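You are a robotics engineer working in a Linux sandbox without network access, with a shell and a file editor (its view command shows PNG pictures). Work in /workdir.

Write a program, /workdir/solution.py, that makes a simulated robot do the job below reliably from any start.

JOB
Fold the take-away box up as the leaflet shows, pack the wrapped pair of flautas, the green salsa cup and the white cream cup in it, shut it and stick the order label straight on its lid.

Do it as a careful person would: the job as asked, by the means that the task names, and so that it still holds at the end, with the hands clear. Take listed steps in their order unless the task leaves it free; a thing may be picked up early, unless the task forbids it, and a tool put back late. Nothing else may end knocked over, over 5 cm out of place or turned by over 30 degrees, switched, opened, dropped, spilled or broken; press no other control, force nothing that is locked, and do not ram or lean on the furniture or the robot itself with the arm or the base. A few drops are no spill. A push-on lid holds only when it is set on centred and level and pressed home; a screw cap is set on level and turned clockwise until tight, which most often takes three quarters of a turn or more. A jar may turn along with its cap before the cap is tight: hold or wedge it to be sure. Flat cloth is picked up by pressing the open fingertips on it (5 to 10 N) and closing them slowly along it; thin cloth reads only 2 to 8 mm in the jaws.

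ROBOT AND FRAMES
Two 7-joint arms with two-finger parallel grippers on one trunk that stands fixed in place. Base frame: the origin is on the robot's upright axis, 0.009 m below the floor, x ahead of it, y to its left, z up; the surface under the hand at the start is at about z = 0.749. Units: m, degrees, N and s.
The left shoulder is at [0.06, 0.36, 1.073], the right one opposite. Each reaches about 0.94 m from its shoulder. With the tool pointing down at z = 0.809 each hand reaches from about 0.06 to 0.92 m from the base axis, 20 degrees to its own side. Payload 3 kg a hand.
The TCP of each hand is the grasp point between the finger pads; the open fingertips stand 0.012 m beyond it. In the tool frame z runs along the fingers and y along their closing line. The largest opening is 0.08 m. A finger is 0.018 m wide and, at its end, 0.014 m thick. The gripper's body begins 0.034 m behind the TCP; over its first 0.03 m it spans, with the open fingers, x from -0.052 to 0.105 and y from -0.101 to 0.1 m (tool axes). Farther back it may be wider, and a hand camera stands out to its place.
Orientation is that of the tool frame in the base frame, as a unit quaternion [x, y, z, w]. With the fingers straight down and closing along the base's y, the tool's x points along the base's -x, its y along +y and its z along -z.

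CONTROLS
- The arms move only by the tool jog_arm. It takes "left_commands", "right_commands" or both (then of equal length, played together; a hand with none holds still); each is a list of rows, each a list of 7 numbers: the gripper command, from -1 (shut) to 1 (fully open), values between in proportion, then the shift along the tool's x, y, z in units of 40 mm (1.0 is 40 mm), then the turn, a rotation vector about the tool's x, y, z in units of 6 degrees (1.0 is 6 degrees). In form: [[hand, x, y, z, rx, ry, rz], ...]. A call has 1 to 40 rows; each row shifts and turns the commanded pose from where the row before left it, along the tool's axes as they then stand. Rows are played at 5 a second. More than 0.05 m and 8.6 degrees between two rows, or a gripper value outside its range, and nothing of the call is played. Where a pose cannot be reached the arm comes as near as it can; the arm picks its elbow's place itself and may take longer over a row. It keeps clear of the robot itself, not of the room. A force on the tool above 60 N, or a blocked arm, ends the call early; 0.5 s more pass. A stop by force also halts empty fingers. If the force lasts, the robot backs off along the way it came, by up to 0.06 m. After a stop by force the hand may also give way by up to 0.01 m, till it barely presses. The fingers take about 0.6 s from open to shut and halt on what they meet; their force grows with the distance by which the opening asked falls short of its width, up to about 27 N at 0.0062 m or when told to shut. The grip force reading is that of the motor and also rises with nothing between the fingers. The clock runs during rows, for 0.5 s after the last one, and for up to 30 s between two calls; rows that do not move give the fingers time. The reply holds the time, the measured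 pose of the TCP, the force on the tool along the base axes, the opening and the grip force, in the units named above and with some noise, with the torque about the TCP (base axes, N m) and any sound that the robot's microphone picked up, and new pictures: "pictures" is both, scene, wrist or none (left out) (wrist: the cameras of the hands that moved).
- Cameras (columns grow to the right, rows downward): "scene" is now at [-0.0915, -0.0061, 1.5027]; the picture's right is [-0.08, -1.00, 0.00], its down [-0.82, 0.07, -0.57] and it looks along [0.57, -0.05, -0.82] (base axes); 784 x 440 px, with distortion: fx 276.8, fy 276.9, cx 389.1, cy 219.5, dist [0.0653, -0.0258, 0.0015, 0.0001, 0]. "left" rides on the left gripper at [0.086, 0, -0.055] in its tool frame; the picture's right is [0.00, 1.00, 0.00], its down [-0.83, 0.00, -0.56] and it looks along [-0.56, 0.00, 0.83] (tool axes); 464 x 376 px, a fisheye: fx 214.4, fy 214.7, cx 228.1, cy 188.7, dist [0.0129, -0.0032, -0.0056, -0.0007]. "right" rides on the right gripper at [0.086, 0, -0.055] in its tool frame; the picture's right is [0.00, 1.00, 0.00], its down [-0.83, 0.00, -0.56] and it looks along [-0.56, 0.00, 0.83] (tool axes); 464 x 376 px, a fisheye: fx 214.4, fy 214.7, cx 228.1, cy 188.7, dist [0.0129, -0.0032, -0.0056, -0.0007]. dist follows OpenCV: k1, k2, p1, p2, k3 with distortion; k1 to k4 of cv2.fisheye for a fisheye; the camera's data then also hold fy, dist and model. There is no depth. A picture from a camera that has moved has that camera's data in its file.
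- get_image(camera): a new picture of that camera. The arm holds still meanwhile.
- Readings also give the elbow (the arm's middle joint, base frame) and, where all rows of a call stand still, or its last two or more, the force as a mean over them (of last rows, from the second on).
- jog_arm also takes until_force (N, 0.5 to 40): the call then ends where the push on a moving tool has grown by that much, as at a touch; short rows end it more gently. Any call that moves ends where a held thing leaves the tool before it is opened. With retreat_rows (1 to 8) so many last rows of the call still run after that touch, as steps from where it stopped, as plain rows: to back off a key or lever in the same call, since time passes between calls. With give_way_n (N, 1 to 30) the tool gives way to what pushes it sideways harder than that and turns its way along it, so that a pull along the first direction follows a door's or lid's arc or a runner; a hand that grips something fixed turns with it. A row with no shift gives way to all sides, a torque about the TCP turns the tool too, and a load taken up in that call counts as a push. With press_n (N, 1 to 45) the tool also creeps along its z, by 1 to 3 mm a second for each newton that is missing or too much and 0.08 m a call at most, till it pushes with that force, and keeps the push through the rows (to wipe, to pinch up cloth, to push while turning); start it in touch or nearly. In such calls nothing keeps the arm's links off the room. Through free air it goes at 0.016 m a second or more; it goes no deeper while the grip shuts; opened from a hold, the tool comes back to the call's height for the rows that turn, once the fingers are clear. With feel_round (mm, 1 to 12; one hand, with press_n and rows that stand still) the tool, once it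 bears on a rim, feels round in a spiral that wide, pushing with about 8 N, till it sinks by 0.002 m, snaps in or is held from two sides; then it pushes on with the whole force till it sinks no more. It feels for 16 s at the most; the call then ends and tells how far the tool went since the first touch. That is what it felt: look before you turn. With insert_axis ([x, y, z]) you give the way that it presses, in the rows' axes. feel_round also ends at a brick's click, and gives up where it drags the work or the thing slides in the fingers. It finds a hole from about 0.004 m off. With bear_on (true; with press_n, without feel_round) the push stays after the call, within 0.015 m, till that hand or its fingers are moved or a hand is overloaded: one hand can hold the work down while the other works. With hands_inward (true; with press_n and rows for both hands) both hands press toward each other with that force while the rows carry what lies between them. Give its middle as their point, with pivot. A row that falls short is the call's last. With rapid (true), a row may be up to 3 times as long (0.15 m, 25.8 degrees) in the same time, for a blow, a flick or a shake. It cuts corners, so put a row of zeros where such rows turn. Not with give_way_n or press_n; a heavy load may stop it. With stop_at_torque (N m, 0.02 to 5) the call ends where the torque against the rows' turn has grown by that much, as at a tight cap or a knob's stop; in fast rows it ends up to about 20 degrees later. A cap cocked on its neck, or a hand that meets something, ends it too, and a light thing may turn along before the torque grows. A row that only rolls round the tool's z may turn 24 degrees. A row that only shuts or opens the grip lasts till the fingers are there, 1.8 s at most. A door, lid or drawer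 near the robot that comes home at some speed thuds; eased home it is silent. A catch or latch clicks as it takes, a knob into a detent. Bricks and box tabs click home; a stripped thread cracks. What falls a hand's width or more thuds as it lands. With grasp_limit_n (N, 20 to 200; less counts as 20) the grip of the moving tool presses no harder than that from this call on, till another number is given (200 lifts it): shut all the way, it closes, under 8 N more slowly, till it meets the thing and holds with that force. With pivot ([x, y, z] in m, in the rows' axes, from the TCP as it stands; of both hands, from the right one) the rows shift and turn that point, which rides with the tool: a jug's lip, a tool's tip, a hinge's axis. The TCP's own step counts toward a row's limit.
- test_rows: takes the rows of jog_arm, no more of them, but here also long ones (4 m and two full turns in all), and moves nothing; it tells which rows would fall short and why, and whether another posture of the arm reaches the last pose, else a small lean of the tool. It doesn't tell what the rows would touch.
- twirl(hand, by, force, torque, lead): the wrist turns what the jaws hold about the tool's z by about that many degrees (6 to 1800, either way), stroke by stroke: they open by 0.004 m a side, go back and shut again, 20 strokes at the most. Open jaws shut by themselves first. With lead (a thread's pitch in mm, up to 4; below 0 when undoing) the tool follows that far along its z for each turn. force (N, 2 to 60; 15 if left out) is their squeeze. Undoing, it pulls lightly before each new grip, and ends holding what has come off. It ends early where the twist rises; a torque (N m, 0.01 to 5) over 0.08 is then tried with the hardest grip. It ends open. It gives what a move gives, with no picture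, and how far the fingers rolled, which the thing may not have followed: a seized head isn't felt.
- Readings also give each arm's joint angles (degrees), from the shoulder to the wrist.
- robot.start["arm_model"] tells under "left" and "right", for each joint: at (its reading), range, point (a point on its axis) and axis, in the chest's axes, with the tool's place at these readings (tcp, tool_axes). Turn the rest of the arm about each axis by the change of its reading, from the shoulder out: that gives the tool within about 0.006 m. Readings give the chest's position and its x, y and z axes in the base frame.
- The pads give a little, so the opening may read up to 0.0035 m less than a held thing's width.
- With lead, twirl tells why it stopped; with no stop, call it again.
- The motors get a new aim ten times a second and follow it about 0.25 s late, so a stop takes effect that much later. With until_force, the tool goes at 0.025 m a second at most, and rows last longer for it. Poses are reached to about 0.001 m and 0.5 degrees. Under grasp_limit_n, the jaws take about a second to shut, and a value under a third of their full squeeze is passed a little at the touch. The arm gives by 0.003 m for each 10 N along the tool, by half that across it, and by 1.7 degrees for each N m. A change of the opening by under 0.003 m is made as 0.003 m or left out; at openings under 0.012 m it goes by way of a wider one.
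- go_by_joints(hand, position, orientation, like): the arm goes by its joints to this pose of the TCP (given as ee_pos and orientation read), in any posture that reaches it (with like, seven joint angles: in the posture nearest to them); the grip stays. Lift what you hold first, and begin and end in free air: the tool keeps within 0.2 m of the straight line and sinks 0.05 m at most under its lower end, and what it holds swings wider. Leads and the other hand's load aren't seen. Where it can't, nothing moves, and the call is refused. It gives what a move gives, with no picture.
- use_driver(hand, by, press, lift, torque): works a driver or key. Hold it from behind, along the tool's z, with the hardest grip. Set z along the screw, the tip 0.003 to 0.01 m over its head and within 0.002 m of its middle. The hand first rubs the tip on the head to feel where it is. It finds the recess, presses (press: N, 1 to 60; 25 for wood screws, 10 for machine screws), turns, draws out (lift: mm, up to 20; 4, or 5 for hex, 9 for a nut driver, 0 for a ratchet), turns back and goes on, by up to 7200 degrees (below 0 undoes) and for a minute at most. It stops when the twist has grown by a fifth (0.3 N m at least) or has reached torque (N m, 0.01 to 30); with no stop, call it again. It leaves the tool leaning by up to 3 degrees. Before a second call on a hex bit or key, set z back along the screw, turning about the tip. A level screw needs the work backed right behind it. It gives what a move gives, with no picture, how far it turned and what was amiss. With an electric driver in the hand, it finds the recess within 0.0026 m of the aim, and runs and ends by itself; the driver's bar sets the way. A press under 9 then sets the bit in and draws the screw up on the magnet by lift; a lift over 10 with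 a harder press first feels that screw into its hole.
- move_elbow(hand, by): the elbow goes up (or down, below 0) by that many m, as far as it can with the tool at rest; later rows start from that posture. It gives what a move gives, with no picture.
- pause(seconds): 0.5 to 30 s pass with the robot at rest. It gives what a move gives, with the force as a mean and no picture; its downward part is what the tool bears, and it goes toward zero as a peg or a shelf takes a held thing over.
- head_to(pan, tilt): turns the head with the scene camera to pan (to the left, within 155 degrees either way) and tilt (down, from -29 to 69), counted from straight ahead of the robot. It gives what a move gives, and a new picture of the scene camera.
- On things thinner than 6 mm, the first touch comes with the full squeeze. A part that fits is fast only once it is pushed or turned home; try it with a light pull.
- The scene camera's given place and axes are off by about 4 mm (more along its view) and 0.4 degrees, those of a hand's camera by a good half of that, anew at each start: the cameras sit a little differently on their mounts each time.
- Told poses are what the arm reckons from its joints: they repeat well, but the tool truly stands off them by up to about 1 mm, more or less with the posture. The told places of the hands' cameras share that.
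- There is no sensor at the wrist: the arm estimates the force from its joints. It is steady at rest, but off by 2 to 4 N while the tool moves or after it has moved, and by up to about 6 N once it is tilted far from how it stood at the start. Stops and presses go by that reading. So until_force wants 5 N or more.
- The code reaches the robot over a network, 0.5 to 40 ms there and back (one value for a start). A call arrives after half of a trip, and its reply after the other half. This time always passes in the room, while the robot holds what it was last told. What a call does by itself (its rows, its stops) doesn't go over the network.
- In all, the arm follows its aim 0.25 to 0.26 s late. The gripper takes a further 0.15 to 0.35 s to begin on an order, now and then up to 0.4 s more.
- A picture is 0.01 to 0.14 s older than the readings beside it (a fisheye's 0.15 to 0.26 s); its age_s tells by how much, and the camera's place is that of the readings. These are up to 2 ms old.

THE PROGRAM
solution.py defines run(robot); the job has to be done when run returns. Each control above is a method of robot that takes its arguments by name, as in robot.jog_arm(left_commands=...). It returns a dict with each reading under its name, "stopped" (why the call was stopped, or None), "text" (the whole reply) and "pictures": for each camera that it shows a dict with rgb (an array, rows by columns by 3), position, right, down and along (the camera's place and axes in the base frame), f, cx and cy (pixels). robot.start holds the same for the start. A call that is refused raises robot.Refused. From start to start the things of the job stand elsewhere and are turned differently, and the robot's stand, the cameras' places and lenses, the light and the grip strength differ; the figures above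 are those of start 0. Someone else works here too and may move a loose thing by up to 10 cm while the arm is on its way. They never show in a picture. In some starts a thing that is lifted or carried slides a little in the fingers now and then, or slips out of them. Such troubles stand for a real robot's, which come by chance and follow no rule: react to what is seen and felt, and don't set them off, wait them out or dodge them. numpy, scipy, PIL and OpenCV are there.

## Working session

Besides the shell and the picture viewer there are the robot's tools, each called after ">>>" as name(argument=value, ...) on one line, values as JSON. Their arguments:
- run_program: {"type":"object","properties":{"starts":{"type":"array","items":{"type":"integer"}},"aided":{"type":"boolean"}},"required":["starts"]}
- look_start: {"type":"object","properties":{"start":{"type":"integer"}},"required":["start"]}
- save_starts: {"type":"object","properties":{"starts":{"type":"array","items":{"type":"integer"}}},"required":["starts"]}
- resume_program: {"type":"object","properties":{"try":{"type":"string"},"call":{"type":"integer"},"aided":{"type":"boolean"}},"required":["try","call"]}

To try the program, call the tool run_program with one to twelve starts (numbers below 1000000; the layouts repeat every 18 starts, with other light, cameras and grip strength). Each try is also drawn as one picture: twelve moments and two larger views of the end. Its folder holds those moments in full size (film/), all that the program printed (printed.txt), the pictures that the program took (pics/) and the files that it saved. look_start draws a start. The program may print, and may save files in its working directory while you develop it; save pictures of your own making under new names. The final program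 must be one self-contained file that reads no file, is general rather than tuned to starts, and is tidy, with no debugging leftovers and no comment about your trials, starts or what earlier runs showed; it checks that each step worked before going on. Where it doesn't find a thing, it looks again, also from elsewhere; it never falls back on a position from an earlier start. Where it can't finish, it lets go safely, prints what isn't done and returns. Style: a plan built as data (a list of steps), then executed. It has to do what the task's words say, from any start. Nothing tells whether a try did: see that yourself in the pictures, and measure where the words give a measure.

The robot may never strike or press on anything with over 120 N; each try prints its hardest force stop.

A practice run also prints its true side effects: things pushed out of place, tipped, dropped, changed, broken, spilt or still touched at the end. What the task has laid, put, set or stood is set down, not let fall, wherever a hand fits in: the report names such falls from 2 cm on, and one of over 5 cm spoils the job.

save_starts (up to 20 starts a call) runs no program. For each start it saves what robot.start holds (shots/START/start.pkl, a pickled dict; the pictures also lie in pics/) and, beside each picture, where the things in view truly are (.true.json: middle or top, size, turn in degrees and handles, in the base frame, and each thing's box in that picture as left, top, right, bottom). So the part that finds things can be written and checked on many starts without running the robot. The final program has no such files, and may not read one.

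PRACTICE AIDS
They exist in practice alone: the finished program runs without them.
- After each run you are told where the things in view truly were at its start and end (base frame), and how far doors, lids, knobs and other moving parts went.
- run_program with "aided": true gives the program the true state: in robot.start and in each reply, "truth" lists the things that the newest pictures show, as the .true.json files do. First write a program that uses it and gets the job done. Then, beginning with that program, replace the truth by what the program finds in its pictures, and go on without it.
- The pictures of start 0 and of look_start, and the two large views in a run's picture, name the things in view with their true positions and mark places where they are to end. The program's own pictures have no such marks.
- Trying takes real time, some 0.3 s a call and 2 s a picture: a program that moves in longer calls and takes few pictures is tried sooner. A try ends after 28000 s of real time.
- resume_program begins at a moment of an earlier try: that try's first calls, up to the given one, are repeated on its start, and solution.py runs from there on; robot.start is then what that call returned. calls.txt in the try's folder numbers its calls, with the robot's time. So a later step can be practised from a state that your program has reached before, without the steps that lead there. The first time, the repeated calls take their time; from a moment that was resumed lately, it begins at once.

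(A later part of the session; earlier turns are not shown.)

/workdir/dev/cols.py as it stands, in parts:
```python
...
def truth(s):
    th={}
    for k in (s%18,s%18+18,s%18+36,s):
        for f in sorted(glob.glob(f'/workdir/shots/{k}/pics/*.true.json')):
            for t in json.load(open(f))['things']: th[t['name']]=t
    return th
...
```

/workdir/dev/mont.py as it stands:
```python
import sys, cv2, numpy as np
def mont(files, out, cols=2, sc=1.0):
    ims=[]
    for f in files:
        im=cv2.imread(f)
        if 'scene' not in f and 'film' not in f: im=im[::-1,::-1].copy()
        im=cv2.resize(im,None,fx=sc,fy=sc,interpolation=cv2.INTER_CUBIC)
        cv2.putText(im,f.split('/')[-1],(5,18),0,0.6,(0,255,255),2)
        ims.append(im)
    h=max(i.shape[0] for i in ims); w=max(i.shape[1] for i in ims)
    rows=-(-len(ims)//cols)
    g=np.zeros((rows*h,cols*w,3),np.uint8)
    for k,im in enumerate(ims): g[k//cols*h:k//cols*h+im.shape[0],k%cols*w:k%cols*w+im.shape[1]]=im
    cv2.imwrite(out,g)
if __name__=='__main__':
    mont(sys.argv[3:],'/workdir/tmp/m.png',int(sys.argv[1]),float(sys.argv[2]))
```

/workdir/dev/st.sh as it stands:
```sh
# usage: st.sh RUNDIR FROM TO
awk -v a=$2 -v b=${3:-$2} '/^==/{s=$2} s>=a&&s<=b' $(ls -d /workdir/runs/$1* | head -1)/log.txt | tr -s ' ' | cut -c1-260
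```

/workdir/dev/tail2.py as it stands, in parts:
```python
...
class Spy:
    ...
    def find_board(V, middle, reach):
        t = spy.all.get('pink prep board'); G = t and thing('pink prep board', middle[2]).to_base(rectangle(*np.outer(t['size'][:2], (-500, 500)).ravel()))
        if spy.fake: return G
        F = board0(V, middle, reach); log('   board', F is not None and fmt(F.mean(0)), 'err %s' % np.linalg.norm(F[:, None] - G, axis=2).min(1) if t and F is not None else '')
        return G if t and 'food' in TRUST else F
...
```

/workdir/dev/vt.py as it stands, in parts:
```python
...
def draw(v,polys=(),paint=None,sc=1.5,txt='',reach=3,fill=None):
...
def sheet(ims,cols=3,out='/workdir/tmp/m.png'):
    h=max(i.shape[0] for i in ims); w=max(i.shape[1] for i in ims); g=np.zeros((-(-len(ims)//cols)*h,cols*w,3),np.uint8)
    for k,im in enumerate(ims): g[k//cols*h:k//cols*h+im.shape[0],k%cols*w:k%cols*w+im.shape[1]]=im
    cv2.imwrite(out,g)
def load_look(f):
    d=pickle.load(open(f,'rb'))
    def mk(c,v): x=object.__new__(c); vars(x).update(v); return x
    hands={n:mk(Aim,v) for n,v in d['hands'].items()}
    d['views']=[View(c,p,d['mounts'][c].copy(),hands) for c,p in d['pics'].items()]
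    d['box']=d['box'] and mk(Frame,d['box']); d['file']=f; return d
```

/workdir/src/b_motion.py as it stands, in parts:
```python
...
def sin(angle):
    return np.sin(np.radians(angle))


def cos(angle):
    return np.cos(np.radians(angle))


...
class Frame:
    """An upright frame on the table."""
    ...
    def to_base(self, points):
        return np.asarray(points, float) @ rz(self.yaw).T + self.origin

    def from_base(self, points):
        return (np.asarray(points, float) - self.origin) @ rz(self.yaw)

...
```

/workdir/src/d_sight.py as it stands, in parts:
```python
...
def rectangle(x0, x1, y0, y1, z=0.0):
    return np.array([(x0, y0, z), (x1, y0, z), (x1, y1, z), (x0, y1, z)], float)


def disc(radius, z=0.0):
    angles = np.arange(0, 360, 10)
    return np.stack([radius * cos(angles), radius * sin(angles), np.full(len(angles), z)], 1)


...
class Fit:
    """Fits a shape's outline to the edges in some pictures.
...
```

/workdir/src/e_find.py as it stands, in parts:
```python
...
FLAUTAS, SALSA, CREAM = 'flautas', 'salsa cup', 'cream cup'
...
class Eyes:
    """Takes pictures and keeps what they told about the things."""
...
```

```bash
cd /workdir && grep -h -A8 'TROUBLE' runs/075*/log.txt; grep -h CURVE runs/075*/log.txt; python dev/mont.py 2 1.6 $(ls runs/075*/pics/*left.png | tail -3 | sed -n '1p;3p') $(ls runs/074_start13/pics/*left.png | tail -4 | sed -n '1p;3p')
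```

```text
CURVE {'name': 'green salsa cup', 'centre': [0.408, 0.286, 0.757], 'size': [0.05, 0.05, 0.026], 'yaw': 85.0, 'tilt': 0, 'foot_top_z': [0.745, 0.77]}
CURVE salsa cup 20 -1.0:-0.4/1.7 -1.5:-3.6/16.5 -2.0:-3.6/17.9 -3.0:-1.5/4.6 -4.5:-2.3/7.0
CURVE salsa cup 17 -1.0:-0.4/1.2 -1.5:-0.6/2.2 -2.0:-1.0/3.3 -3.0:-1.5/5.1 -4.5:-2.3/8.8
CURVE salsa cup 15 -1.0:-0.4/2.0 -1.5:-0.8/1.8 -2.0:-3.6/17.1 -3.0:-1.5/4.7 -4.5:-2.5/7.7
CURVE salsa cup 13 -1.0:-3.3/16.2 -1.5:-3.5/17.4 -2.0:-1.2/3.0 -3.0:-1.4/3.8 -4.5:-2.1/7.6
CURVE salsa cup 10 -1.0:-0.4/1.0 -1.5:-0.8/1.9 -2.0:-1.0/3.3 -3.0:-1.5/5.5 -4.5:-2.3/8.9
CURVE salsa cup 6 -1.0:-0.4/1.8 -1.5:-0.4/1.8 -2.0:-1.2/4.8 -3.0:-1.4/6.3 -4.5:-1.9/10.2
CURVE salsa cup 3 -1.0:-1.0/0.0 -1.5:-1.9/0.1 -2.0:-1.9/0.1 -3.0:-2.9/0.2 -4.5:-3.8/2.4
CURVE {'name': 'white cream cup', 'centre': [0.415, 0.367, 0.757], 'size': [0.05, 0.05, 0.026], 'yaw': 85.0, 'tilt': 0, 'foot_top_z': [0.745, 0.77]}
CURVE cream cup 20 -1.0:-0.4/1.0 -1.5:-0.8/1.8 -2.0:-1.7/0.0 -3.0:-2.7/0.0 -4.5:-3.6/2.5
CURVE cream cup 17 -1.0:-0.6/0.0 -1.5:-1.5/0.1 -2.0:-1.5/0.1 -3.0:-2.7/0.0 -4.5:-3.5/2.7
CURVE cream cup 15 -1.0:-0.4/0.1 -1.5:-1.5/0.0 -2.0:-2.5/0.1 -3.0:-2.5/0.0 -4.5:-3.5/2.2
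CURVE cream cup 13 -1.0:-0.4/0.0 -1.5:-1.5/0.0 -2.0:-2.5/0.1 -3.0:-2.5/0.0 -4.5:-3.5/2.7
CURVE cream cup 10 -1.0:-0.4/0.1 -1.5:-1.5/0.1 -2.0:-2.5/0.0 -3.0:-2.5/0.0 -4.5:-3.5/2.9
CURVE cream cup 6 -1.0:-1.4/0.1 -1.5:-1.4/0.1 -2.0:-2.3/0.0 -3.0:-2.9/1.4 -4.5:-3.5/3.2
CURVE cream cup 3 -1.0:-1.4/0.1 -1.5:-1.4/0.1 -2.0:-2.3/0.0 -3.0:-3.5/0.0 -4.5:-4.4/0.1
```

View /workdir/tmp/m.png

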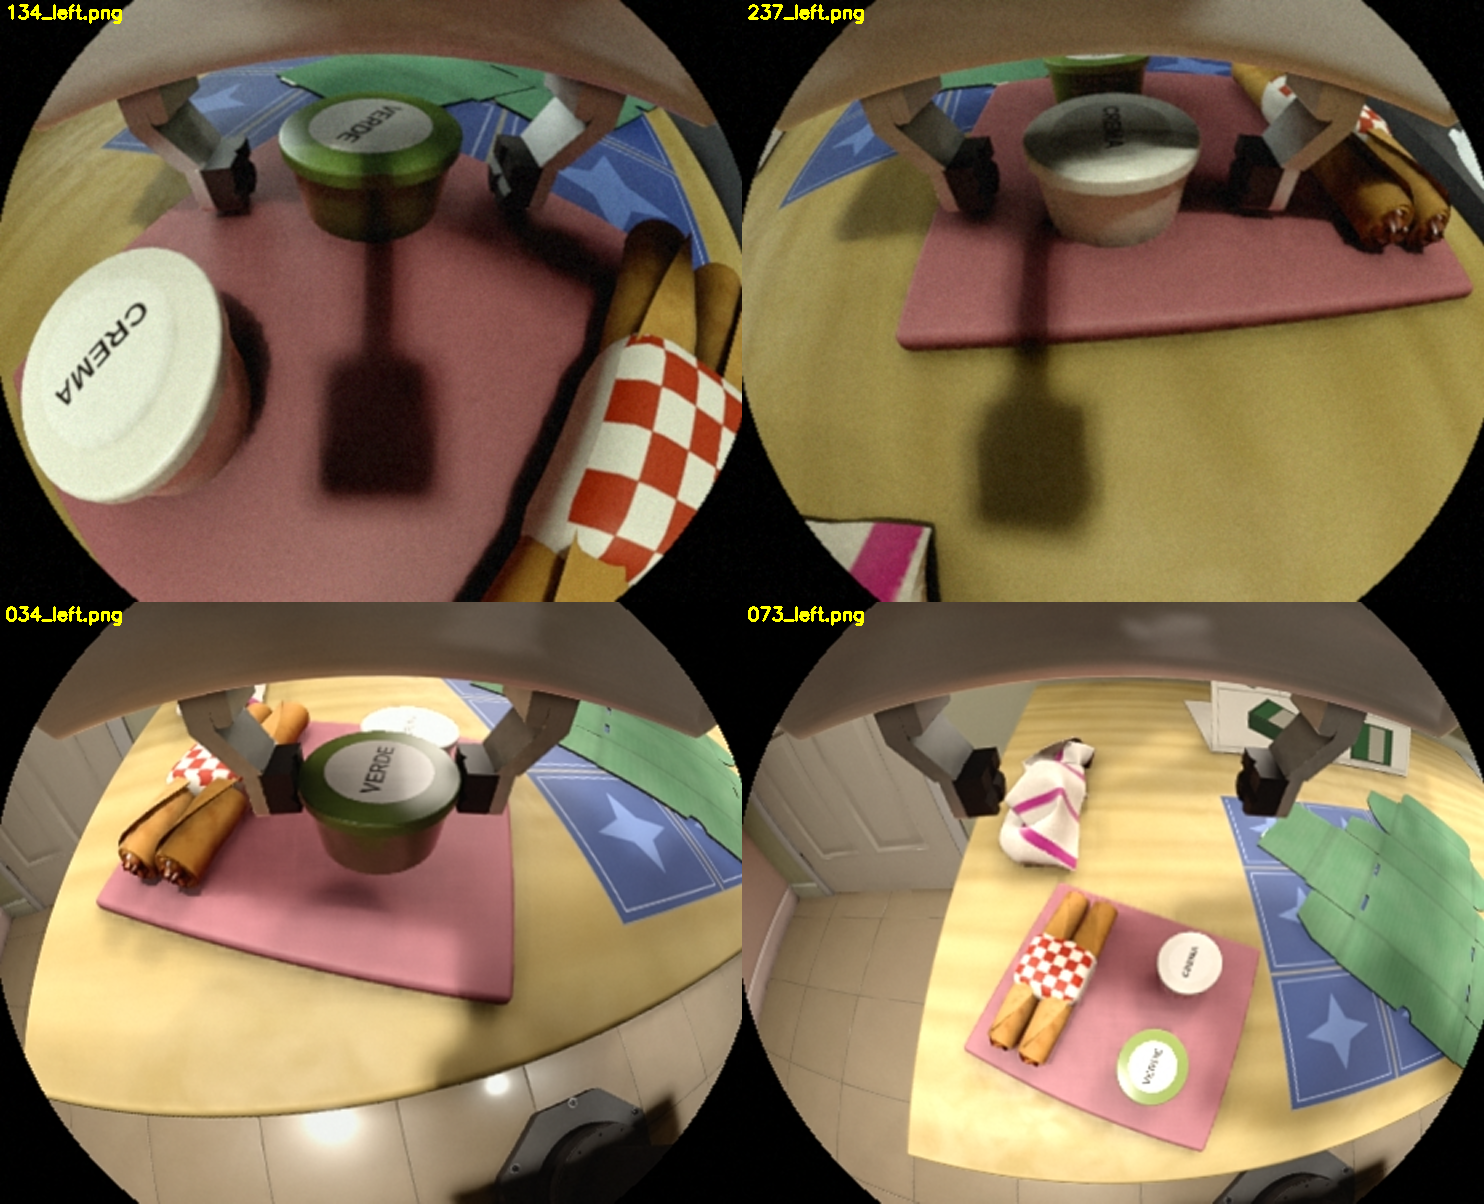

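```bash
cd /workdir
cat > tmp/v1.py <<'E'
exec(open('/workdir/dev/vt.py').read())
TN={SALSA:'green salsa cup',CREAM:'white cream cup'}
ims=[]
for r in ('070_start14','073_start0','073_start12','073_start13'):
    L=[load_look(f) for f in sorted(glob.glob(f'/workdir/runs/{r}/look*.pkl'))[15:32]]
    for st,name in ((26,SALSA),(27,CREAM)):
        ds=[d for d in L if d['step'][0]==st and len(d['views'])==1 and TN[name] in d['T']]
        ds=[d for d in ds if abs(d['box'].from_base(d['hands']['left'].place)[1])>100][1:]
        if not ds: continue
        t=ds[-1]['T'][TN[name]]; c=1000*np.array(t['centre']); z0=ds[0]['box'].origin[2]+8
        ds=[d for d in ds if np.linalg.norm(1000*np.array(d['T'][TN[name]]['centre'])-c)<1.5]
        shape=lambda v:[disc(v[3],z)[::2]*1.008+(v[0],v[1],z0+v[2]) for z in (-1,-4)]
        for V in ([d['views'][0] for d in ds],[ds[-1]['views'][0]]):
          for paint in (None,):
            f=Fit(V,shape,[c[0]+2,c[1]-1,25,27],[4,4,2,4],paint,(12,7,4,3))
            print(r,name,len(V),'err',f.values[:2]-c[:2],'h %.1f/%.1f'%(f.values[2]+z0,1000*t['foot_top_z'][1]),'D %.1f/%.0f'%(2*f.values[3],1000*t['size'][0]),'share %.2f'%f.share,f.spread)
        im=draw(V[-1],shape(f.values),None,2.0); ims.append(im[120:400,300:640])
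sheet(ims,4)
E
python tmp/v1.py
```

```text
Traceback (most recent call last):
  File "/workdir/tmp/v1.py", line 8, in <module>
    ds=[d for d in ds if abs(d['box'].from_base(d['hands']['left'].place)[1])>100][1:]
                                                ^^^^^^^^^^^^^^^^^^^^^^^^
AttributeError: 'dict' object has no attribute 'place'
```

View /workdir/tmp/m.png

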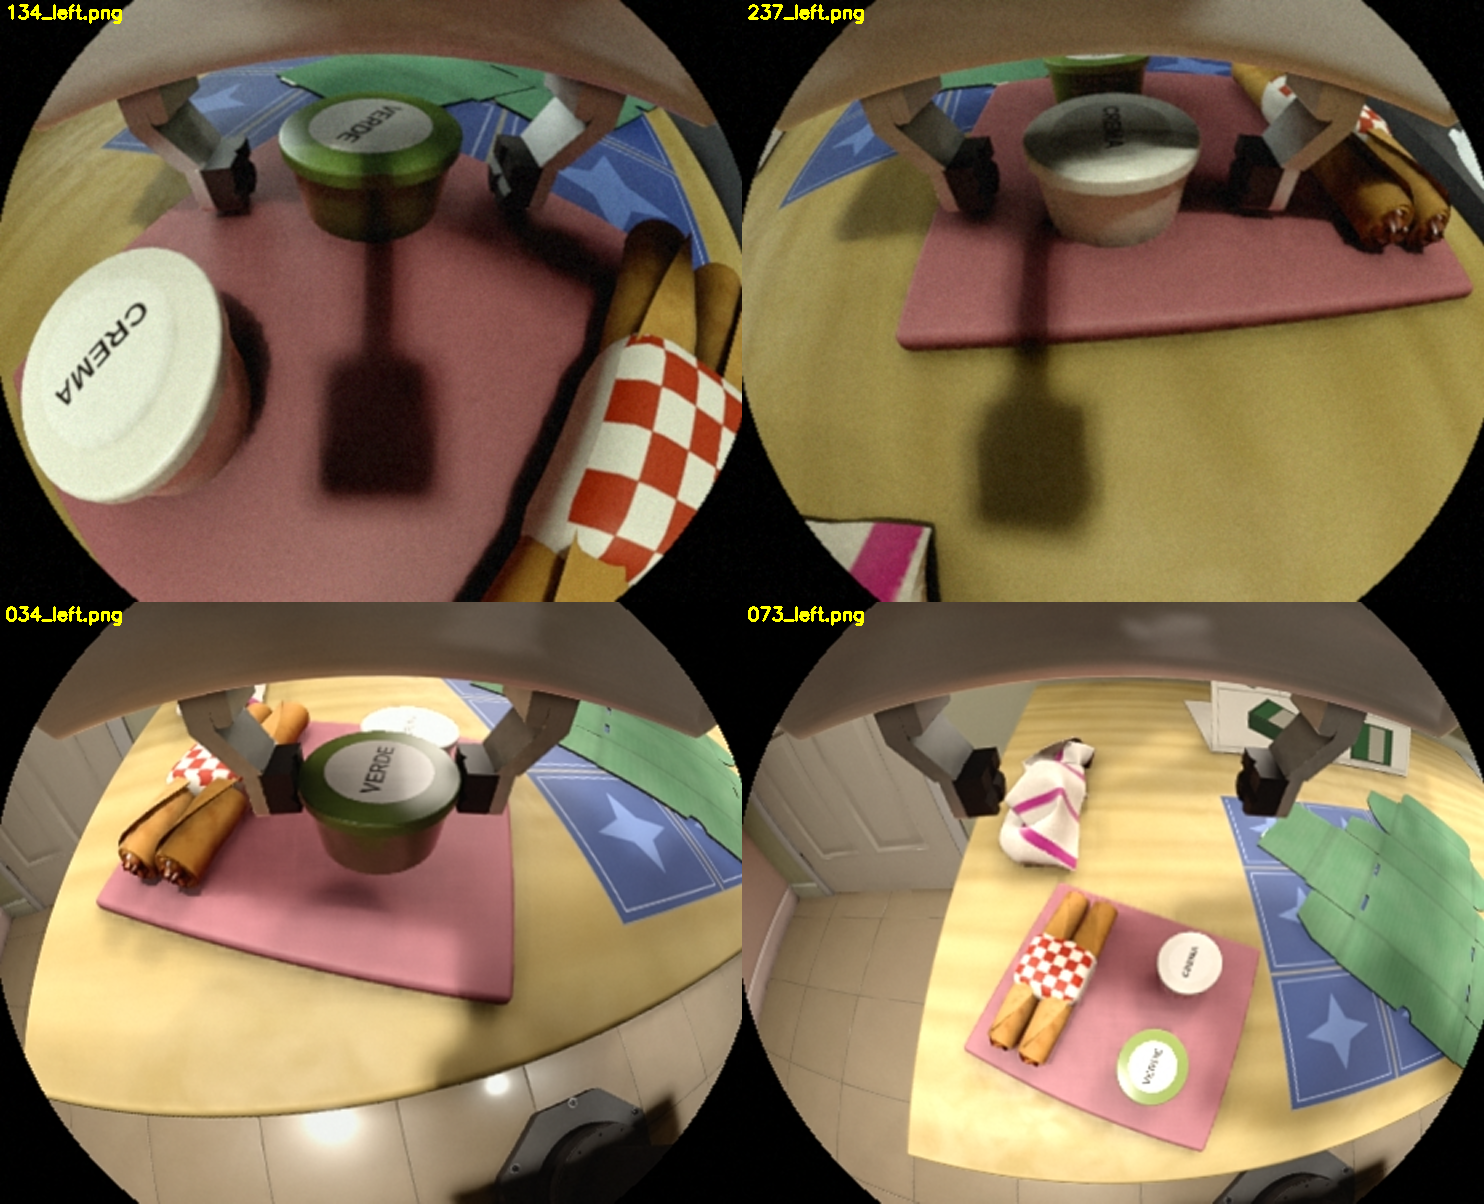

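```bash
cd /workdir && sed -i "s/d\['hands'\]\['left'\].place/d['hands']['left']['place']/" tmp/v1.py && python tmp/v1.py
```

```text
070_start14 salsa cup 2 err [ 2.5 -1.1] h 772.8/773.0 D 56.2/57 share 0.94 [0.6 0.7 1.  0.4]
070_start14 salsa cup 1 err [ 2.6 -1.4] h 773.2/773.0 D 55.4/57 share 0.97 [1.2 1.5 1.7 0.7]
070_start14 cream cup 2 err [ 2.9 -0.3] h 773.3/773.0 D 56.3/57 share 0.99 [0.8 0.5 1.  0.3]
070_start14 cream cup 1 err [ 3.1 -0.3] h 773.3/773.0 D 56.1/57 share 1.00 [1.6 1.  1.7 0.7]
073_start0 salsa cup 2 err [-3.3 -1.3] h 781.6/782.0 D 49.0/58 share 0.63 [0.7 1.  1.3 0.4]
073_start0 salsa cup 1 err [ 1.6 -0.4] h 782.1/782.0 D 58.2/58 share 1.00 [1.2 1.4 1.8 0.7]
073_start0 cream cup 2 err [1.5 0.3] h 782.2/782.0 D 58.1/58 share 1.00 [0.8 0.5 1.  0.3]
073_start0 cream cup 1 err [1.8 0.2] h 782.0/782.0 D 58.0/58 share 1.00 [1.6 1.  1.8 0.7]
073_start12 salsa cup 2 err [2.5 0.6] h 767.5/767.0 D 57.6/59 share 0.99 [0.7 0.6 1.  0.4]
073_start12 salsa cup 1 err [ 3.1 -0.1] h 766.9/767.0 D 57.6/59 share 0.95 [1.4 1.3 1.7 0.7]
073_start12 cream cup 2 err [2.3 1.5] h 767.3/767.0 D 58.2/59 share 0.99 [0.8 0.5 1.  0.4]
073_start12 cream cup 1 err [3.3 1.2] h 766.8/767.0 D 57.9/59 share 1.00 [1.6 1.  1.7 0.7]
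073_start13 salsa cup 2 err [2.  0.9] h 777.1/777.0 D 50.1/52 share 1.00 [0.8 0.5 1.1 0.3]
073_start13 salsa cup 1 err [1.7 1.4] h 777.6/777.0 D 49.2/52 share 0.92 [1.6 1.  1.8 0.6]
```

View /workdir/tmp/m.png

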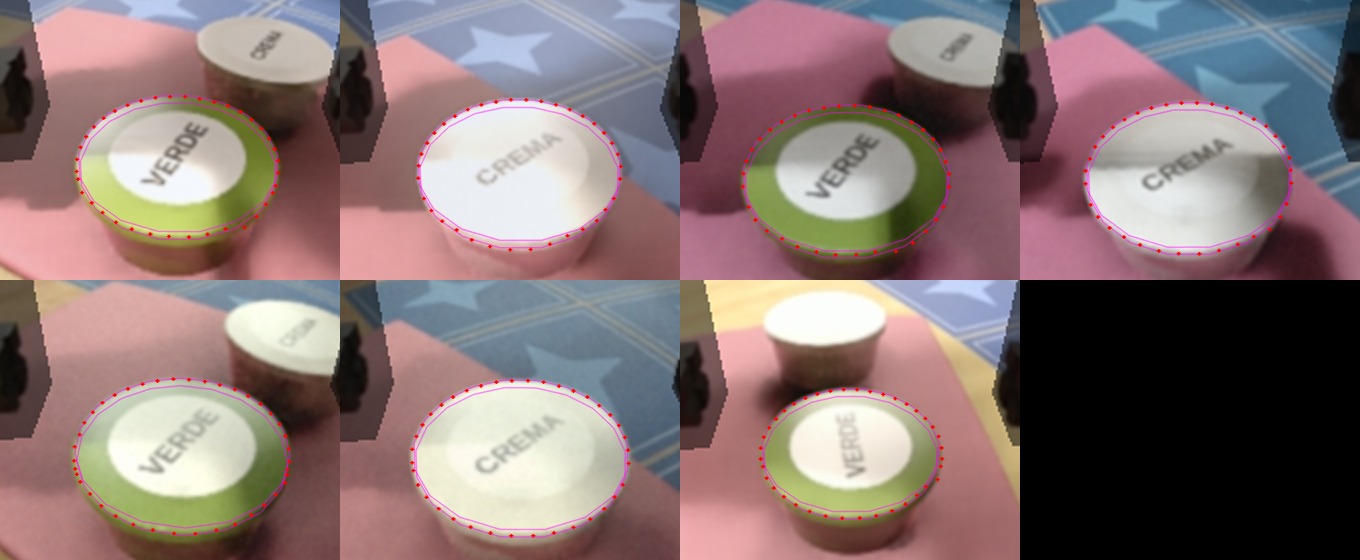

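```bash
cd /workdir && python - <<'E'
s=open('tmp/v1.py').read()
s=s.replace("for z in (-1,-4)]","for z in ZS]").replace("for paint in (None,):","for paint,ZS in ((None,(-1.5,)),('pale',(-1.5,-6))):").replace("f=Fit(V,shape,[c[0]+2,c[1]-1,25,27],[4,4,2,4],paint,(12,7,4,3))","f=max((Fit(V,shape,[c[0]+1,c[1]-1,25,r0],[4,4,2,4],paint,(6,4,3)) for r0 in (25,27,29,31)),key=lambda f:f.share)").replace("for V in ([d['views'][0] for d in ds],[ds[-1]['views'][0]]):","for V in ([d['views'][0] for d in ds],):").replace(",f.spread)",",paint)")
open('tmp/v1.py','w').write(s)
E
python tmp/v1.py
```

```text
070_start14 salsa cup 2 err [ 2.2 -0.7] h 773.4/773.0 D 56.5/57 share 0.99 None
070_start14 salsa cup 2 err [ 2.8 -1.5] h 773.2/773.0 D 56.1/57 share 0.89 pale
070_start14 cream cup 2 err [ 2.5 -0.1] h 773.9/773.0 D 56.6/57 share 1.00 None
070_start14 cream cup 2 err [ 3.2 -0.5] h 773.8/773.0 D 55.9/57 share 0.93 pale
073_start0 salsa cup 2 err [1.3 0.1] h 782.4/782.0 D 58.7/58 share 1.00 None
073_start0 salsa cup 2 err [ 2.  -0.4] h 783.0/782.0 D 57.7/58 share 0.61 pale
073_start0 cream cup 2 err [1.2 0.4] h 782.3/782.0 D 58.9/58 share 1.00 None
073_start0 cream cup 2 err [1.8 0.2] h 782.7/782.0 D 57.7/58 share 0.92 pale
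073_start12 salsa cup 2 err [2.3 0.8] h 767.5/767.0 D 58.4/59 share 1.00 None
073_start12 salsa cup 2 err [2.8 0.4] h 767.7/767.0 D 57.4/59 share 0.89 pale
073_start12 cream cup 2 err [1.8 1.8] h 767.9/767.0 D 58.5/59 share 1.00 None
073_start12 cream cup 2 err [2.5 1.4] h 767.9/767.0 D 57.7/59 share 0.99 pale
073_start13 salsa cup 2 err [1.8 1.1] h 776.9/777.0 D 51.2/52 share 1.00 None
073_start13 salsa cup 2 err [2.3 0.8] h 777.5/777.0 D 49.7/52 share 0.97 pale
```

```bash
cd /workdir && for r in 073_start0 073_start12; do sh dev/st.sh $r 31 33 | sed 's/flaut.*label/label/' | tail -26 | cut -c1-150; sh dev/st.sh $r 34 | grep look | sed 's/flaut.*label/label/'; done; ls runs/073_start0/look*.pkl | tail -1;  ls runs/073_start12/look*.pkl | tail -1
```

```text
 t474 R[417 -470 934] w79.9 
 look 32 right box[0 0 1] y0 t0 BW=91 L=91 flaut[32 -7 16] y0 t0 salsa[-23 -55 15] y62 t0 cream[-24 24 15] y41 t0
 label [407 -474 4] err [ 0. -4. -1.]
 label [409 -471 4] err [ 1.5 -0.6 -0.5]
 t478 R[-53 -56 0] w39.9 
 t479 R[-48 -26 0] w39.9 
 t482 R[-48 -26 0] d[1 1 5] w0.7 F[-5 2 10] 
 t486 R[4 -26 112] w0.3 
== 33 lay the label @293
 t490 R[-44 -60 185] d[-2 1 -2] w0.3 L[70 40 200] w36.3 
 t492 R[-44 -60 120] w0.3 
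 t493 L[70 -36 150] w36.3 
 look 33 left box[0 0 1] y0 t0 BW=91 L=91 label[2 -37 105] y-1 t21
 t496 R[-44 -60 110] w0.3 
 t497 L[45 -36 100] w36.3 
 look 34 left box[0 0 1] y0 t0 BW=91 L=91 label[0 -36 90] y0 t26
 t500 L[45 -36 70] w36.3 
 t501 L[45 -36 62] d[-1 -1 6] w36.3 F[-4 1 17] 
 t505 R[-44 -60 110] d[5 -1 -4] w24.1 
 t506 R[-56 -60 110] w24.1 
 t508 R[-85 -60 110] w24.1 
 t511 R[-20 -205 170] w79.9 
 t512 L[45 -36 70] w36.3 
 t514 L[0 -20 150] w79.9 
 look 35 left right box[0 0 1] y0 t0 BW=90 L=90 label[-7 -36 65] y-2 t1
 box [411 19 1] moved 2 err [ 1.4 -1. -0.4] L 90/90
 look 36 left box[0 0 1] y0 t0 BW=90 L=90 label[-7 -36 65] y-2 t1
 look 37 left right box[-7 -1 1] y2 t0 BW=91 L=91 label[-14 -38 65] y0 t2
 t452 R[583 -389 919] w80.0 
 look 32 right box[-1 1 1] y0 t0 BW=91 L=91 flaut[30 -3 15] y-1 t0 salsa[-29 -52 15] y54 t0 cream[-27 30 15] y43 t0
 label [573 -389 16] err [ 0. 0. -2.]
 label [573 -390 18] err [-0.2 -0.8 0.3]
 t456 R[-53 -56 0] w40.1 
 t457 R[-48 -26 0] w40.1 
 t459 R[-48 -26 0] d[0 2 5] w0.8 F[-7 4 7] 
 t463 R[4 -26 112] w0.4 
== 33 lay the label @284
 t468 R[-44 -60 185] w0.4 L[70 40 200] w35.7 
 t470 R[-44 -60 120] w0.4 F[-7 -0 -2] 
 t471 L[70 -36 150] w35.7 
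 look 33 left box[-1 1 1] y0 t0 BW=91 L=91 label[0 -38 104] y0 t21
 t473 R[-44 -60 110] w0.4 
 t475 L[45 -36 100] w35.7 
 look 34 left box[-1 1 1] y0 t0 BW=91 L=91 label[-2 -36 89] y1 t26
 t477 L[45 -36 70] w35.7 
 t479 L[45 -36 62] d[-1 -1 6] w35.9 F[-6 2 13] 
 t481 R[-44 -60 110] w24.3 F[-7 -0 -4] 
 t482 R[-56 -60 110] w24.3 F[-5 -1 -3] 
 t484 R[-85 -60 110] w24.3 
 t487 R[-20 -205 170] w80.0 
 t489 L[45 -36 70] w35.7 
 t490 L[0 -20 150] w80.0 
 look 35 left right box[-1 0 1] y0 t0 BW=91 L=91 TF=88 label[-8 -37 64] y-1 t2
 box [498 -5 -0] moved 1 err [ 0.4 -0.9 -0.2] L 90/91
 look 36 left box[-0 1 1] y0 t0 BW=91 L=91 TF=88 label[-7 -36 64] y-1 t2
 look 37 left right box[2 -0 1] y0 t0 BW=91 L=92 TF=88 label[-5 -37 64] y-1 t2
runs/073_start0/look037.pkl
runs/073_start12/look037.pkl
```

```bash
cd /workdir && sh dev/st.sh 073_start0 34 | grep -E ' (59|6[0-9])\]' | cut -c1-60 | paste - - -; python - <<'E'
exec(open('/workdir/dev/vt.py').read())
ims=[]
for r,ks in (('073_start0',(33,34,37)),('073_start12',(33,34,36))):
    for k in ks:
        d=load_look(f'/workdir/runs/{r}/look{k:03d}.pkl'); ims.append(draw(d['views'][0],[d['box'].to_base(rectangle(-57.5,62,-87,87,65.5))],'no',1.15,str(k)))
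sheet(ims,3)
E
```

```text
 look 36 left box[0 0 1] y0 t0 BW=90 L=90 flaut[32 -8 16] y0	 t523 L[40 -36 62] d[0 -0 4] w0.0 F[-1 1 13] 	 t527 L[21 -36 62] d[-1 0 5] w0.0 F[-2 2 14] 
 t531 L[2 -36 61] d[-0 -1 4] w0.0 F[-0 -1 11] 	 t534 L[-16 -36 61] d[-0 -1 3] w0.0 F[-2 2 12] 	 t538 L[-35 -36 60] d[-0 -0 4] w0.0 F[-1 2 16] 
 t542 L[-54 -36 60] d[0 0 5] w0.0 F[1 3 14] 	 t547 L[-54 -36 60] d[-1 -0 5] w36.6 F[-2 2 14] 	 t551 L[-35 -36 60] d[-0 -0 4] w36.3 F[-1 3 15] 
 t555 L[-16 -36 61] d[-0 -1 3] w36.3 F[0 1 10] 	 t559 L[2 -36 61] d[-0 -1 3] w36.6 F[-1 2 12] 	 t563 L[21 -36 62] d[0 -0 4] w36.3 F[-2 1 11] 
 t566 L[40 -36 62] d[-0 -0 4] w36.3 F[-1 0 11] 	 t571 L[-42 -36 60] d[-1 -1 4] w36.3 F[0 1 13] 	 look 37 left right box[-7 -1 1] y2 t0 BW=91 L=91 flaut[26 -
END box[-1 1 1] y1 t0 BW=91 L=91 flaut[31 -7 16] y1 t0 salsa		
```

View /workdir/tmp/m.png

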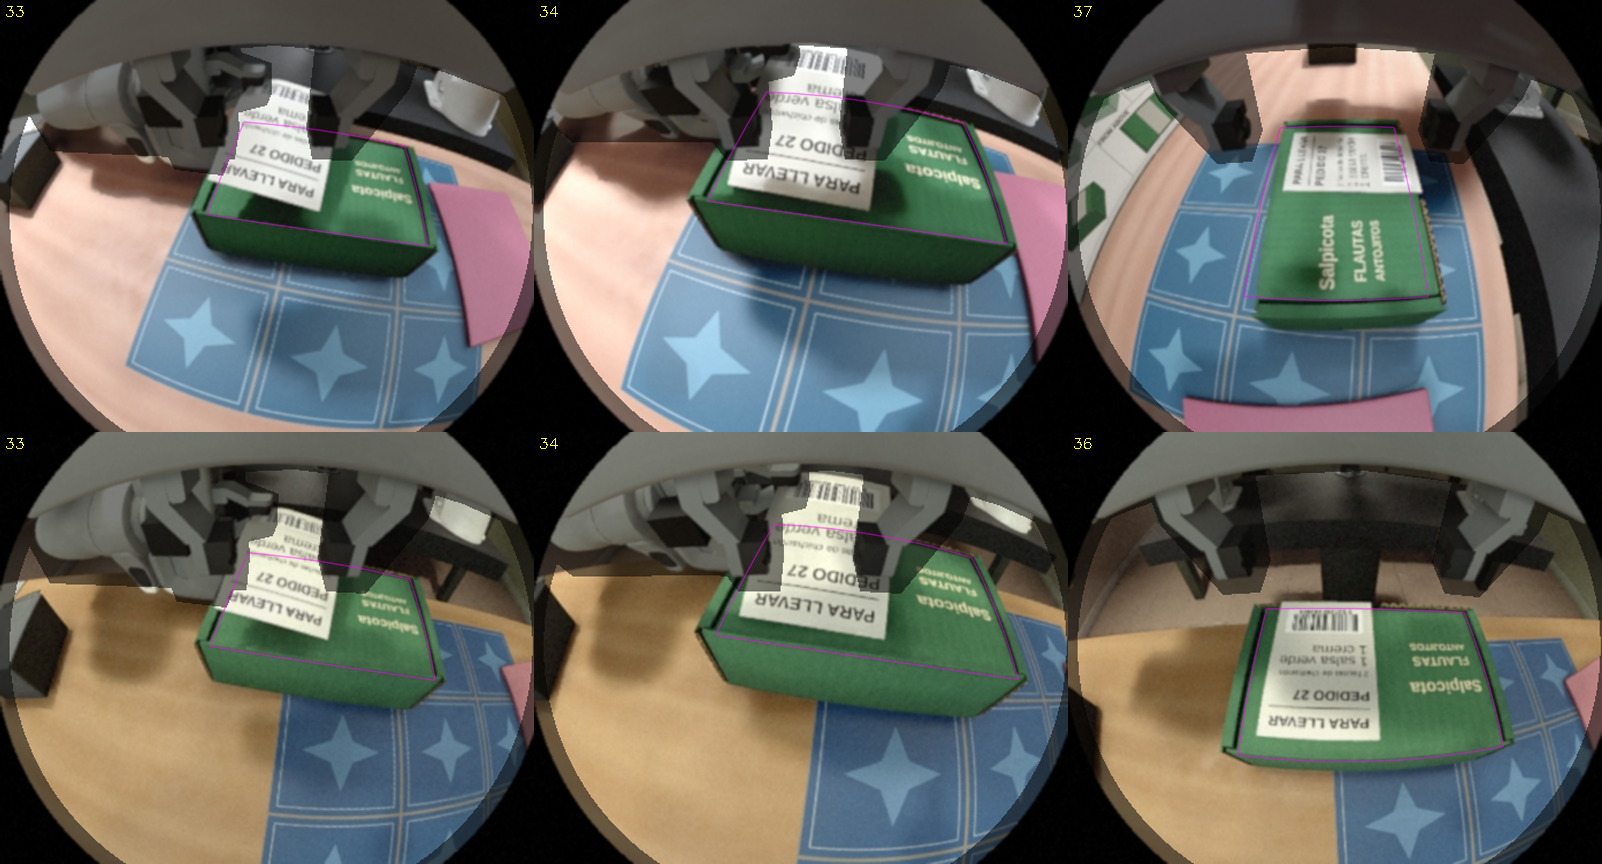

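```bash
cd /workdir && cat > tmp/v2.py <<'E'
exec(open('/workdir/dev/vt.py').read())
def hanging(u, v, yaw, droop, z):
    slopes = droop * (1 - np.clip(np.linspace(1.14, 0.05, 12), 0, 1) ** 3)
    spine = np.vstack([(0, 0, 0), np.cumsum(9.5 * np.stack([cos(slopes), 0 * slopes, -sin(slopes)], 1), 0)])[::2]
    return Frame(u, v, z, yaw).to_base(np.vstack([spine - (0, 38, 0), spine[::-1] + (0, 38, 0)]))
ims=[]
for r in ('073_start0','073_start12'):
    d=load_look(f'/workdir/runs/{r}/look033.pkl'); B=d['box']; h=B.from_base(d['hands']['right']['place'])
    shape=lambda v:[B.to_base(hanging(*v))]
    for paint in ('white',None):
      for g in ([-53,-34,0,45,h[2]],[-58,-39,4,40,h[2]]):
        f=Fit(d['views'],shape,g,[6,6,5,10,1],paint); print(r,paint,h,f.values,f.spread,round(f.share,2))
    ims.append(draw(d['views'][0],shape(f.values),None,1.15))
# board
class R: pass
E=Eyes(None,None)
for r in ('073_start0',):
    d=load_look(f'/workdir/runs/{r}/look000.pkl'); t=d['T']['pink prep board']; c=1000*np.array(t['centre']); c[2]+=4
    P=E.find_board(d['views'][:1],c+(10,10,0),160); ims.append(draw(d['views'][0],[P],'pink',1.15,fill='pink'))
for r,k in (('070_start14',24),('073_start0',28),('073_start12',28)):
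    d=load_look(f'/workdir/runs/{r}/look{k:03d}.pkl'); ims.append(draw(d['views'][0],[],'no',1.15,str(d['step'])))
sheet(ims,3)
import json
print([[round(1000*x) for x in truth(s)['pink prep board']['size']] for s in range(18) if 'pink prep board' in truth(s)])
E
python tmp/v2.py
```

```text
073_start0 white [-43.1 -60.2 120.2] [-54.1 -33.5  -4.5  47.  120. ] [1.6 3.3 2.4 9.6 1. ] 0.58
073_start0 white [-43.1 -60.2 120.2] [-54.8 -38.6  -1.2  40.6 119.9] [1.6 4.  2.7 9.8 1. ] 0.45
073_start0 None [-43.1 -60.2 120.2] [-53.8 -33.3  -4.6  50.  119.9] [1.6 3.3 2.4 4.3 1. ] 0.64
073_start0 None [-43.1 -60.2 120.2] [-54.  -38.5  -1.9  32.9 119.9] [1.5 4.  2.5 3.8 0.9] 0.55
073_start12 white [-44.1 -60.  119. ] [-59.1 -34.2  -3.9  43.3 118.9] [1.4 3.6 2.4 9.8 1. ] 0.57
073_start12 white [-44.1 -60.  119. ] [-58.9 -38.8  -1.1  38.2 118.8] [2.  3.8 2.6 9.1 0.9] 0.5
073_start12 None [-44.1 -60.  119. ] [-58.1 -34.4  -3.3  52.3 118.8] [1.7 3.3 2.5 4.2 0.9] 0.65
073_start12 None [-44.1 -60.  119. ] [-59.1 -38.5  -0.5  48.1 118.7] [1.7 3.7 2.7 5.  0.9] 0.52
[[182, 213, 9], [179, 199, 8], [181, 216, 8], [173, 208, 8], [169, 198, 9], [172, 197, 8], [162, 191, 9], [179, 204, 8], [164, 212, 8], [166, 205, 8], [161, 208, 8], [165, 209, 8], [169, 197, 8], [170, 192, 7], [162, 203, 8], [184, 198, 8], [173, 189, 8], [182, 192, 9]]
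```

View /workdir/tmp/m.png

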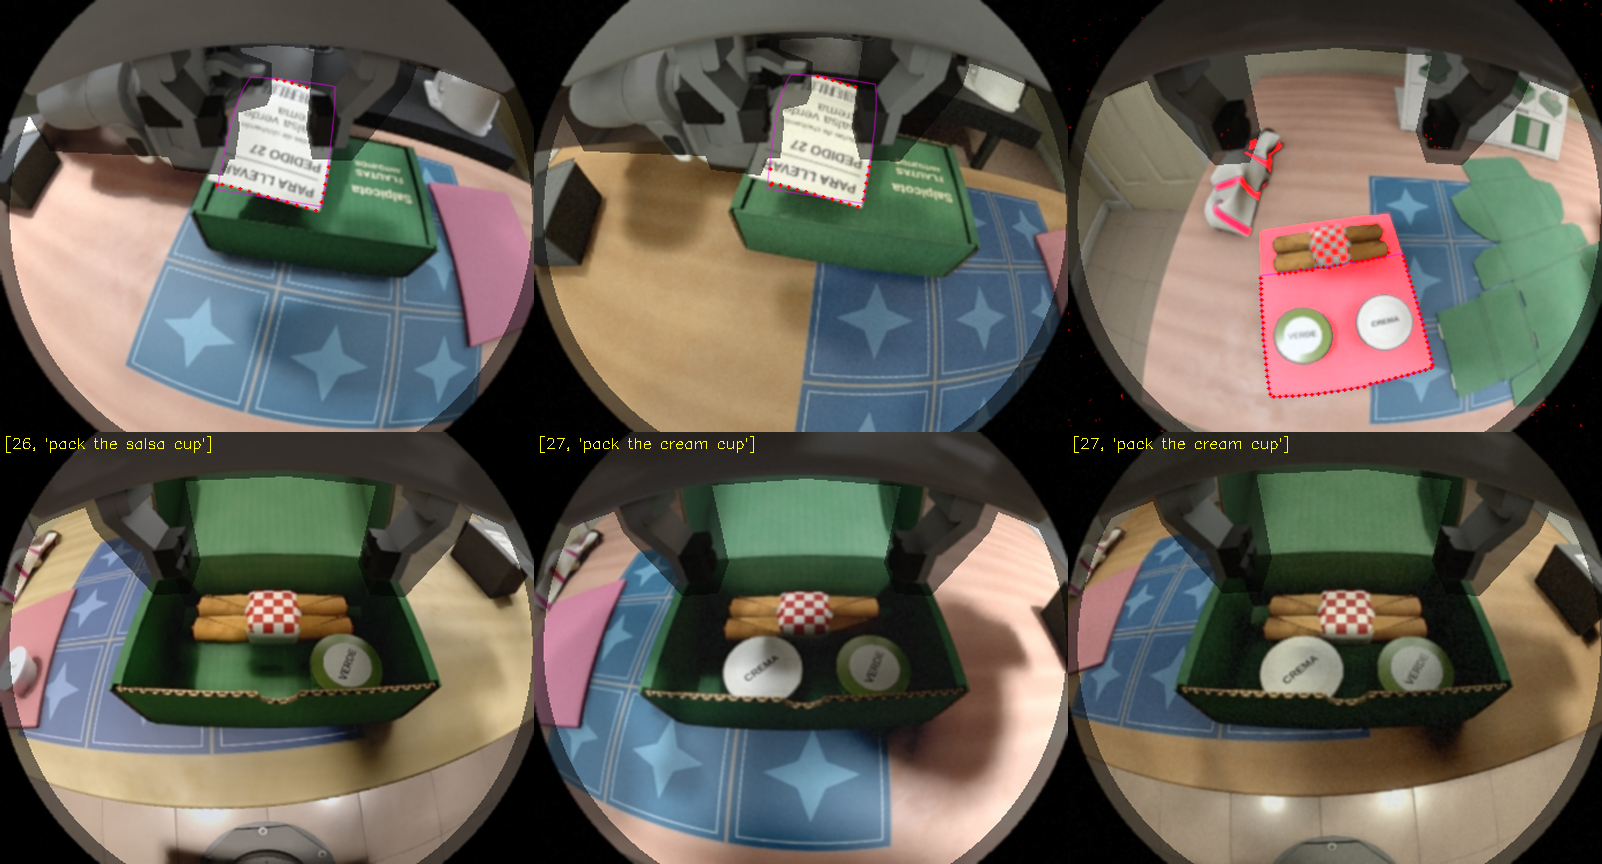

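```bash
cd /workdir && sh dev/st.sh 073_start2 2 4 | cut -c1-220; echo; sh dev/st.sh 073_start13 7 | cut -c1-220; cat dev/dryall.sh; grep -c . tmp/d/2.txt; grep -B1 -i 'clear\|lim' tmp/d/2.txt | cut -c1-150 | head -20
```

```text
== 2 take the front wall @29
 t36 R[95 -38 13] w80.1 L[-130 75 31] w80.1 
 t37 R[95 -38 -4] d[2 0 7] w79.8 F[-7 -2 22] 
 t38 L[-123 75 1] w80.1 
 t41 L[-76 75 125] w80.1 F[-2 6 -1] 
 t42 L[-34 75 133] w80.1 
 t44 L[-34 75 133] w3.4 
 t45 L[-34 75 133] w2.8 
 t47 R[155 -238 163] w80.1 
== 3 bend the back and front walls up @37
 t49 L[-101 75 174] w2.8 
 t50 L[-64 75 167] w2.8 
 t56 L[45 75 121] d[0 1 3] w2.8 F[-1 4 5] 
 t59 L[-149 75 141] w2.8 
 t60 L[-62 75 45] d[-97 -0 90] w2.8 left hand out of reach, approached as far as the arm can: row 2 (row 2: the arm would meet the other arm; short by 0.013 m and 0.0 degrees) 
 t62 L[-62 75 45] w2.8 R[-20 -205 170] w80.1 
 look 6 right box[2 2 1] y0 t0 BW=61
 box [452 -207 0] moved 2 err [-0.4 -0.6 0.3] BW 61/61
== 4 hold the front wall @45
 t65 L[-63 75 39] w9.5 g5 
 t66 L[-62 80 42] d[0 2 -1] w9.0 g3 
 t70 L[-62 80 42] w4.5 g5 
 t76 L[-62 80 42] w4.5 g6 
 t78 L[-62 80 42] w12.3 
 t80 L[-62 80 42] w5.0 g3 
 t86 L[-62 80 42] w5.0 g4 
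 t88 L[-62 80 42] w12.6 
 t90 L[-62 80 42] w5.3 g6 
 t96 L[-62 80 42] w5.3 g5 
TROUBLE the left hand does not hold the front wall
 look 7 left right box[9 6 4] y3 t2 BW=61 FW=80

== 7 square the right side @72
 t114 R[0 -180 130] w79.7 
 t116 R[20 -160 42] w79.7 
 t119 R[-18 -102 50] w79.9 
 t120 R[-18 -93 50] d[-0 -3 -0] w79.4 F[1 -8 2] 
 t122 R[-18 -93 50] d[-0 -4 -0] w45.4 F[2 -7 0] 
 t128 R[-9 -93 46] d[-1 -3 4] w46.7 F[2 -8 4] right hand out of reach, approached as far as the arm can: row 20 (row 20: the arm would meet the other arm; short by 0.004 m and 8.0 degrees) 
# per layout: worst warning of each kind per step
mkdir -p /workdir/tmp/d; cd /workdir
for n in ${@:-$(seq 0 17)}; do echo $n; done | xargs -P2 -I{} sh -c 'mkdir -p tmp/d/{}; WD=/workdir/tmp/d/{} python dev/fake.py {} > tmp/d/{}.txt 2>&1'
python - $@ <<'P'
import re,sys
for n in sys.argv[1:] or range(18):
    w={};s=0;x=''
    for l in open(f'/workdir/tmp/d/{n}.txt'):
        if l.startswith('=='): s=int(l.split()[1]); what=l
        if 'TROUBLE' in l or 'Error' in l: x+=l
        for k,v,p in re.findall(r'(\w+):(-?\d+)\(([^)]*)\)',l):
            if k=='food' and 'pack' in what or k=='feeder' and 'take the label' in what and p[1]=='f': continue
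            if (s,k) not in w or int(v)<w[s,k][0]: w[s,k]=(int(v),p)
    print(n,'|',' '.join('%d:%s%d(%s)'%(*k,*v) for k,v in w.items()),x)
P
322
```

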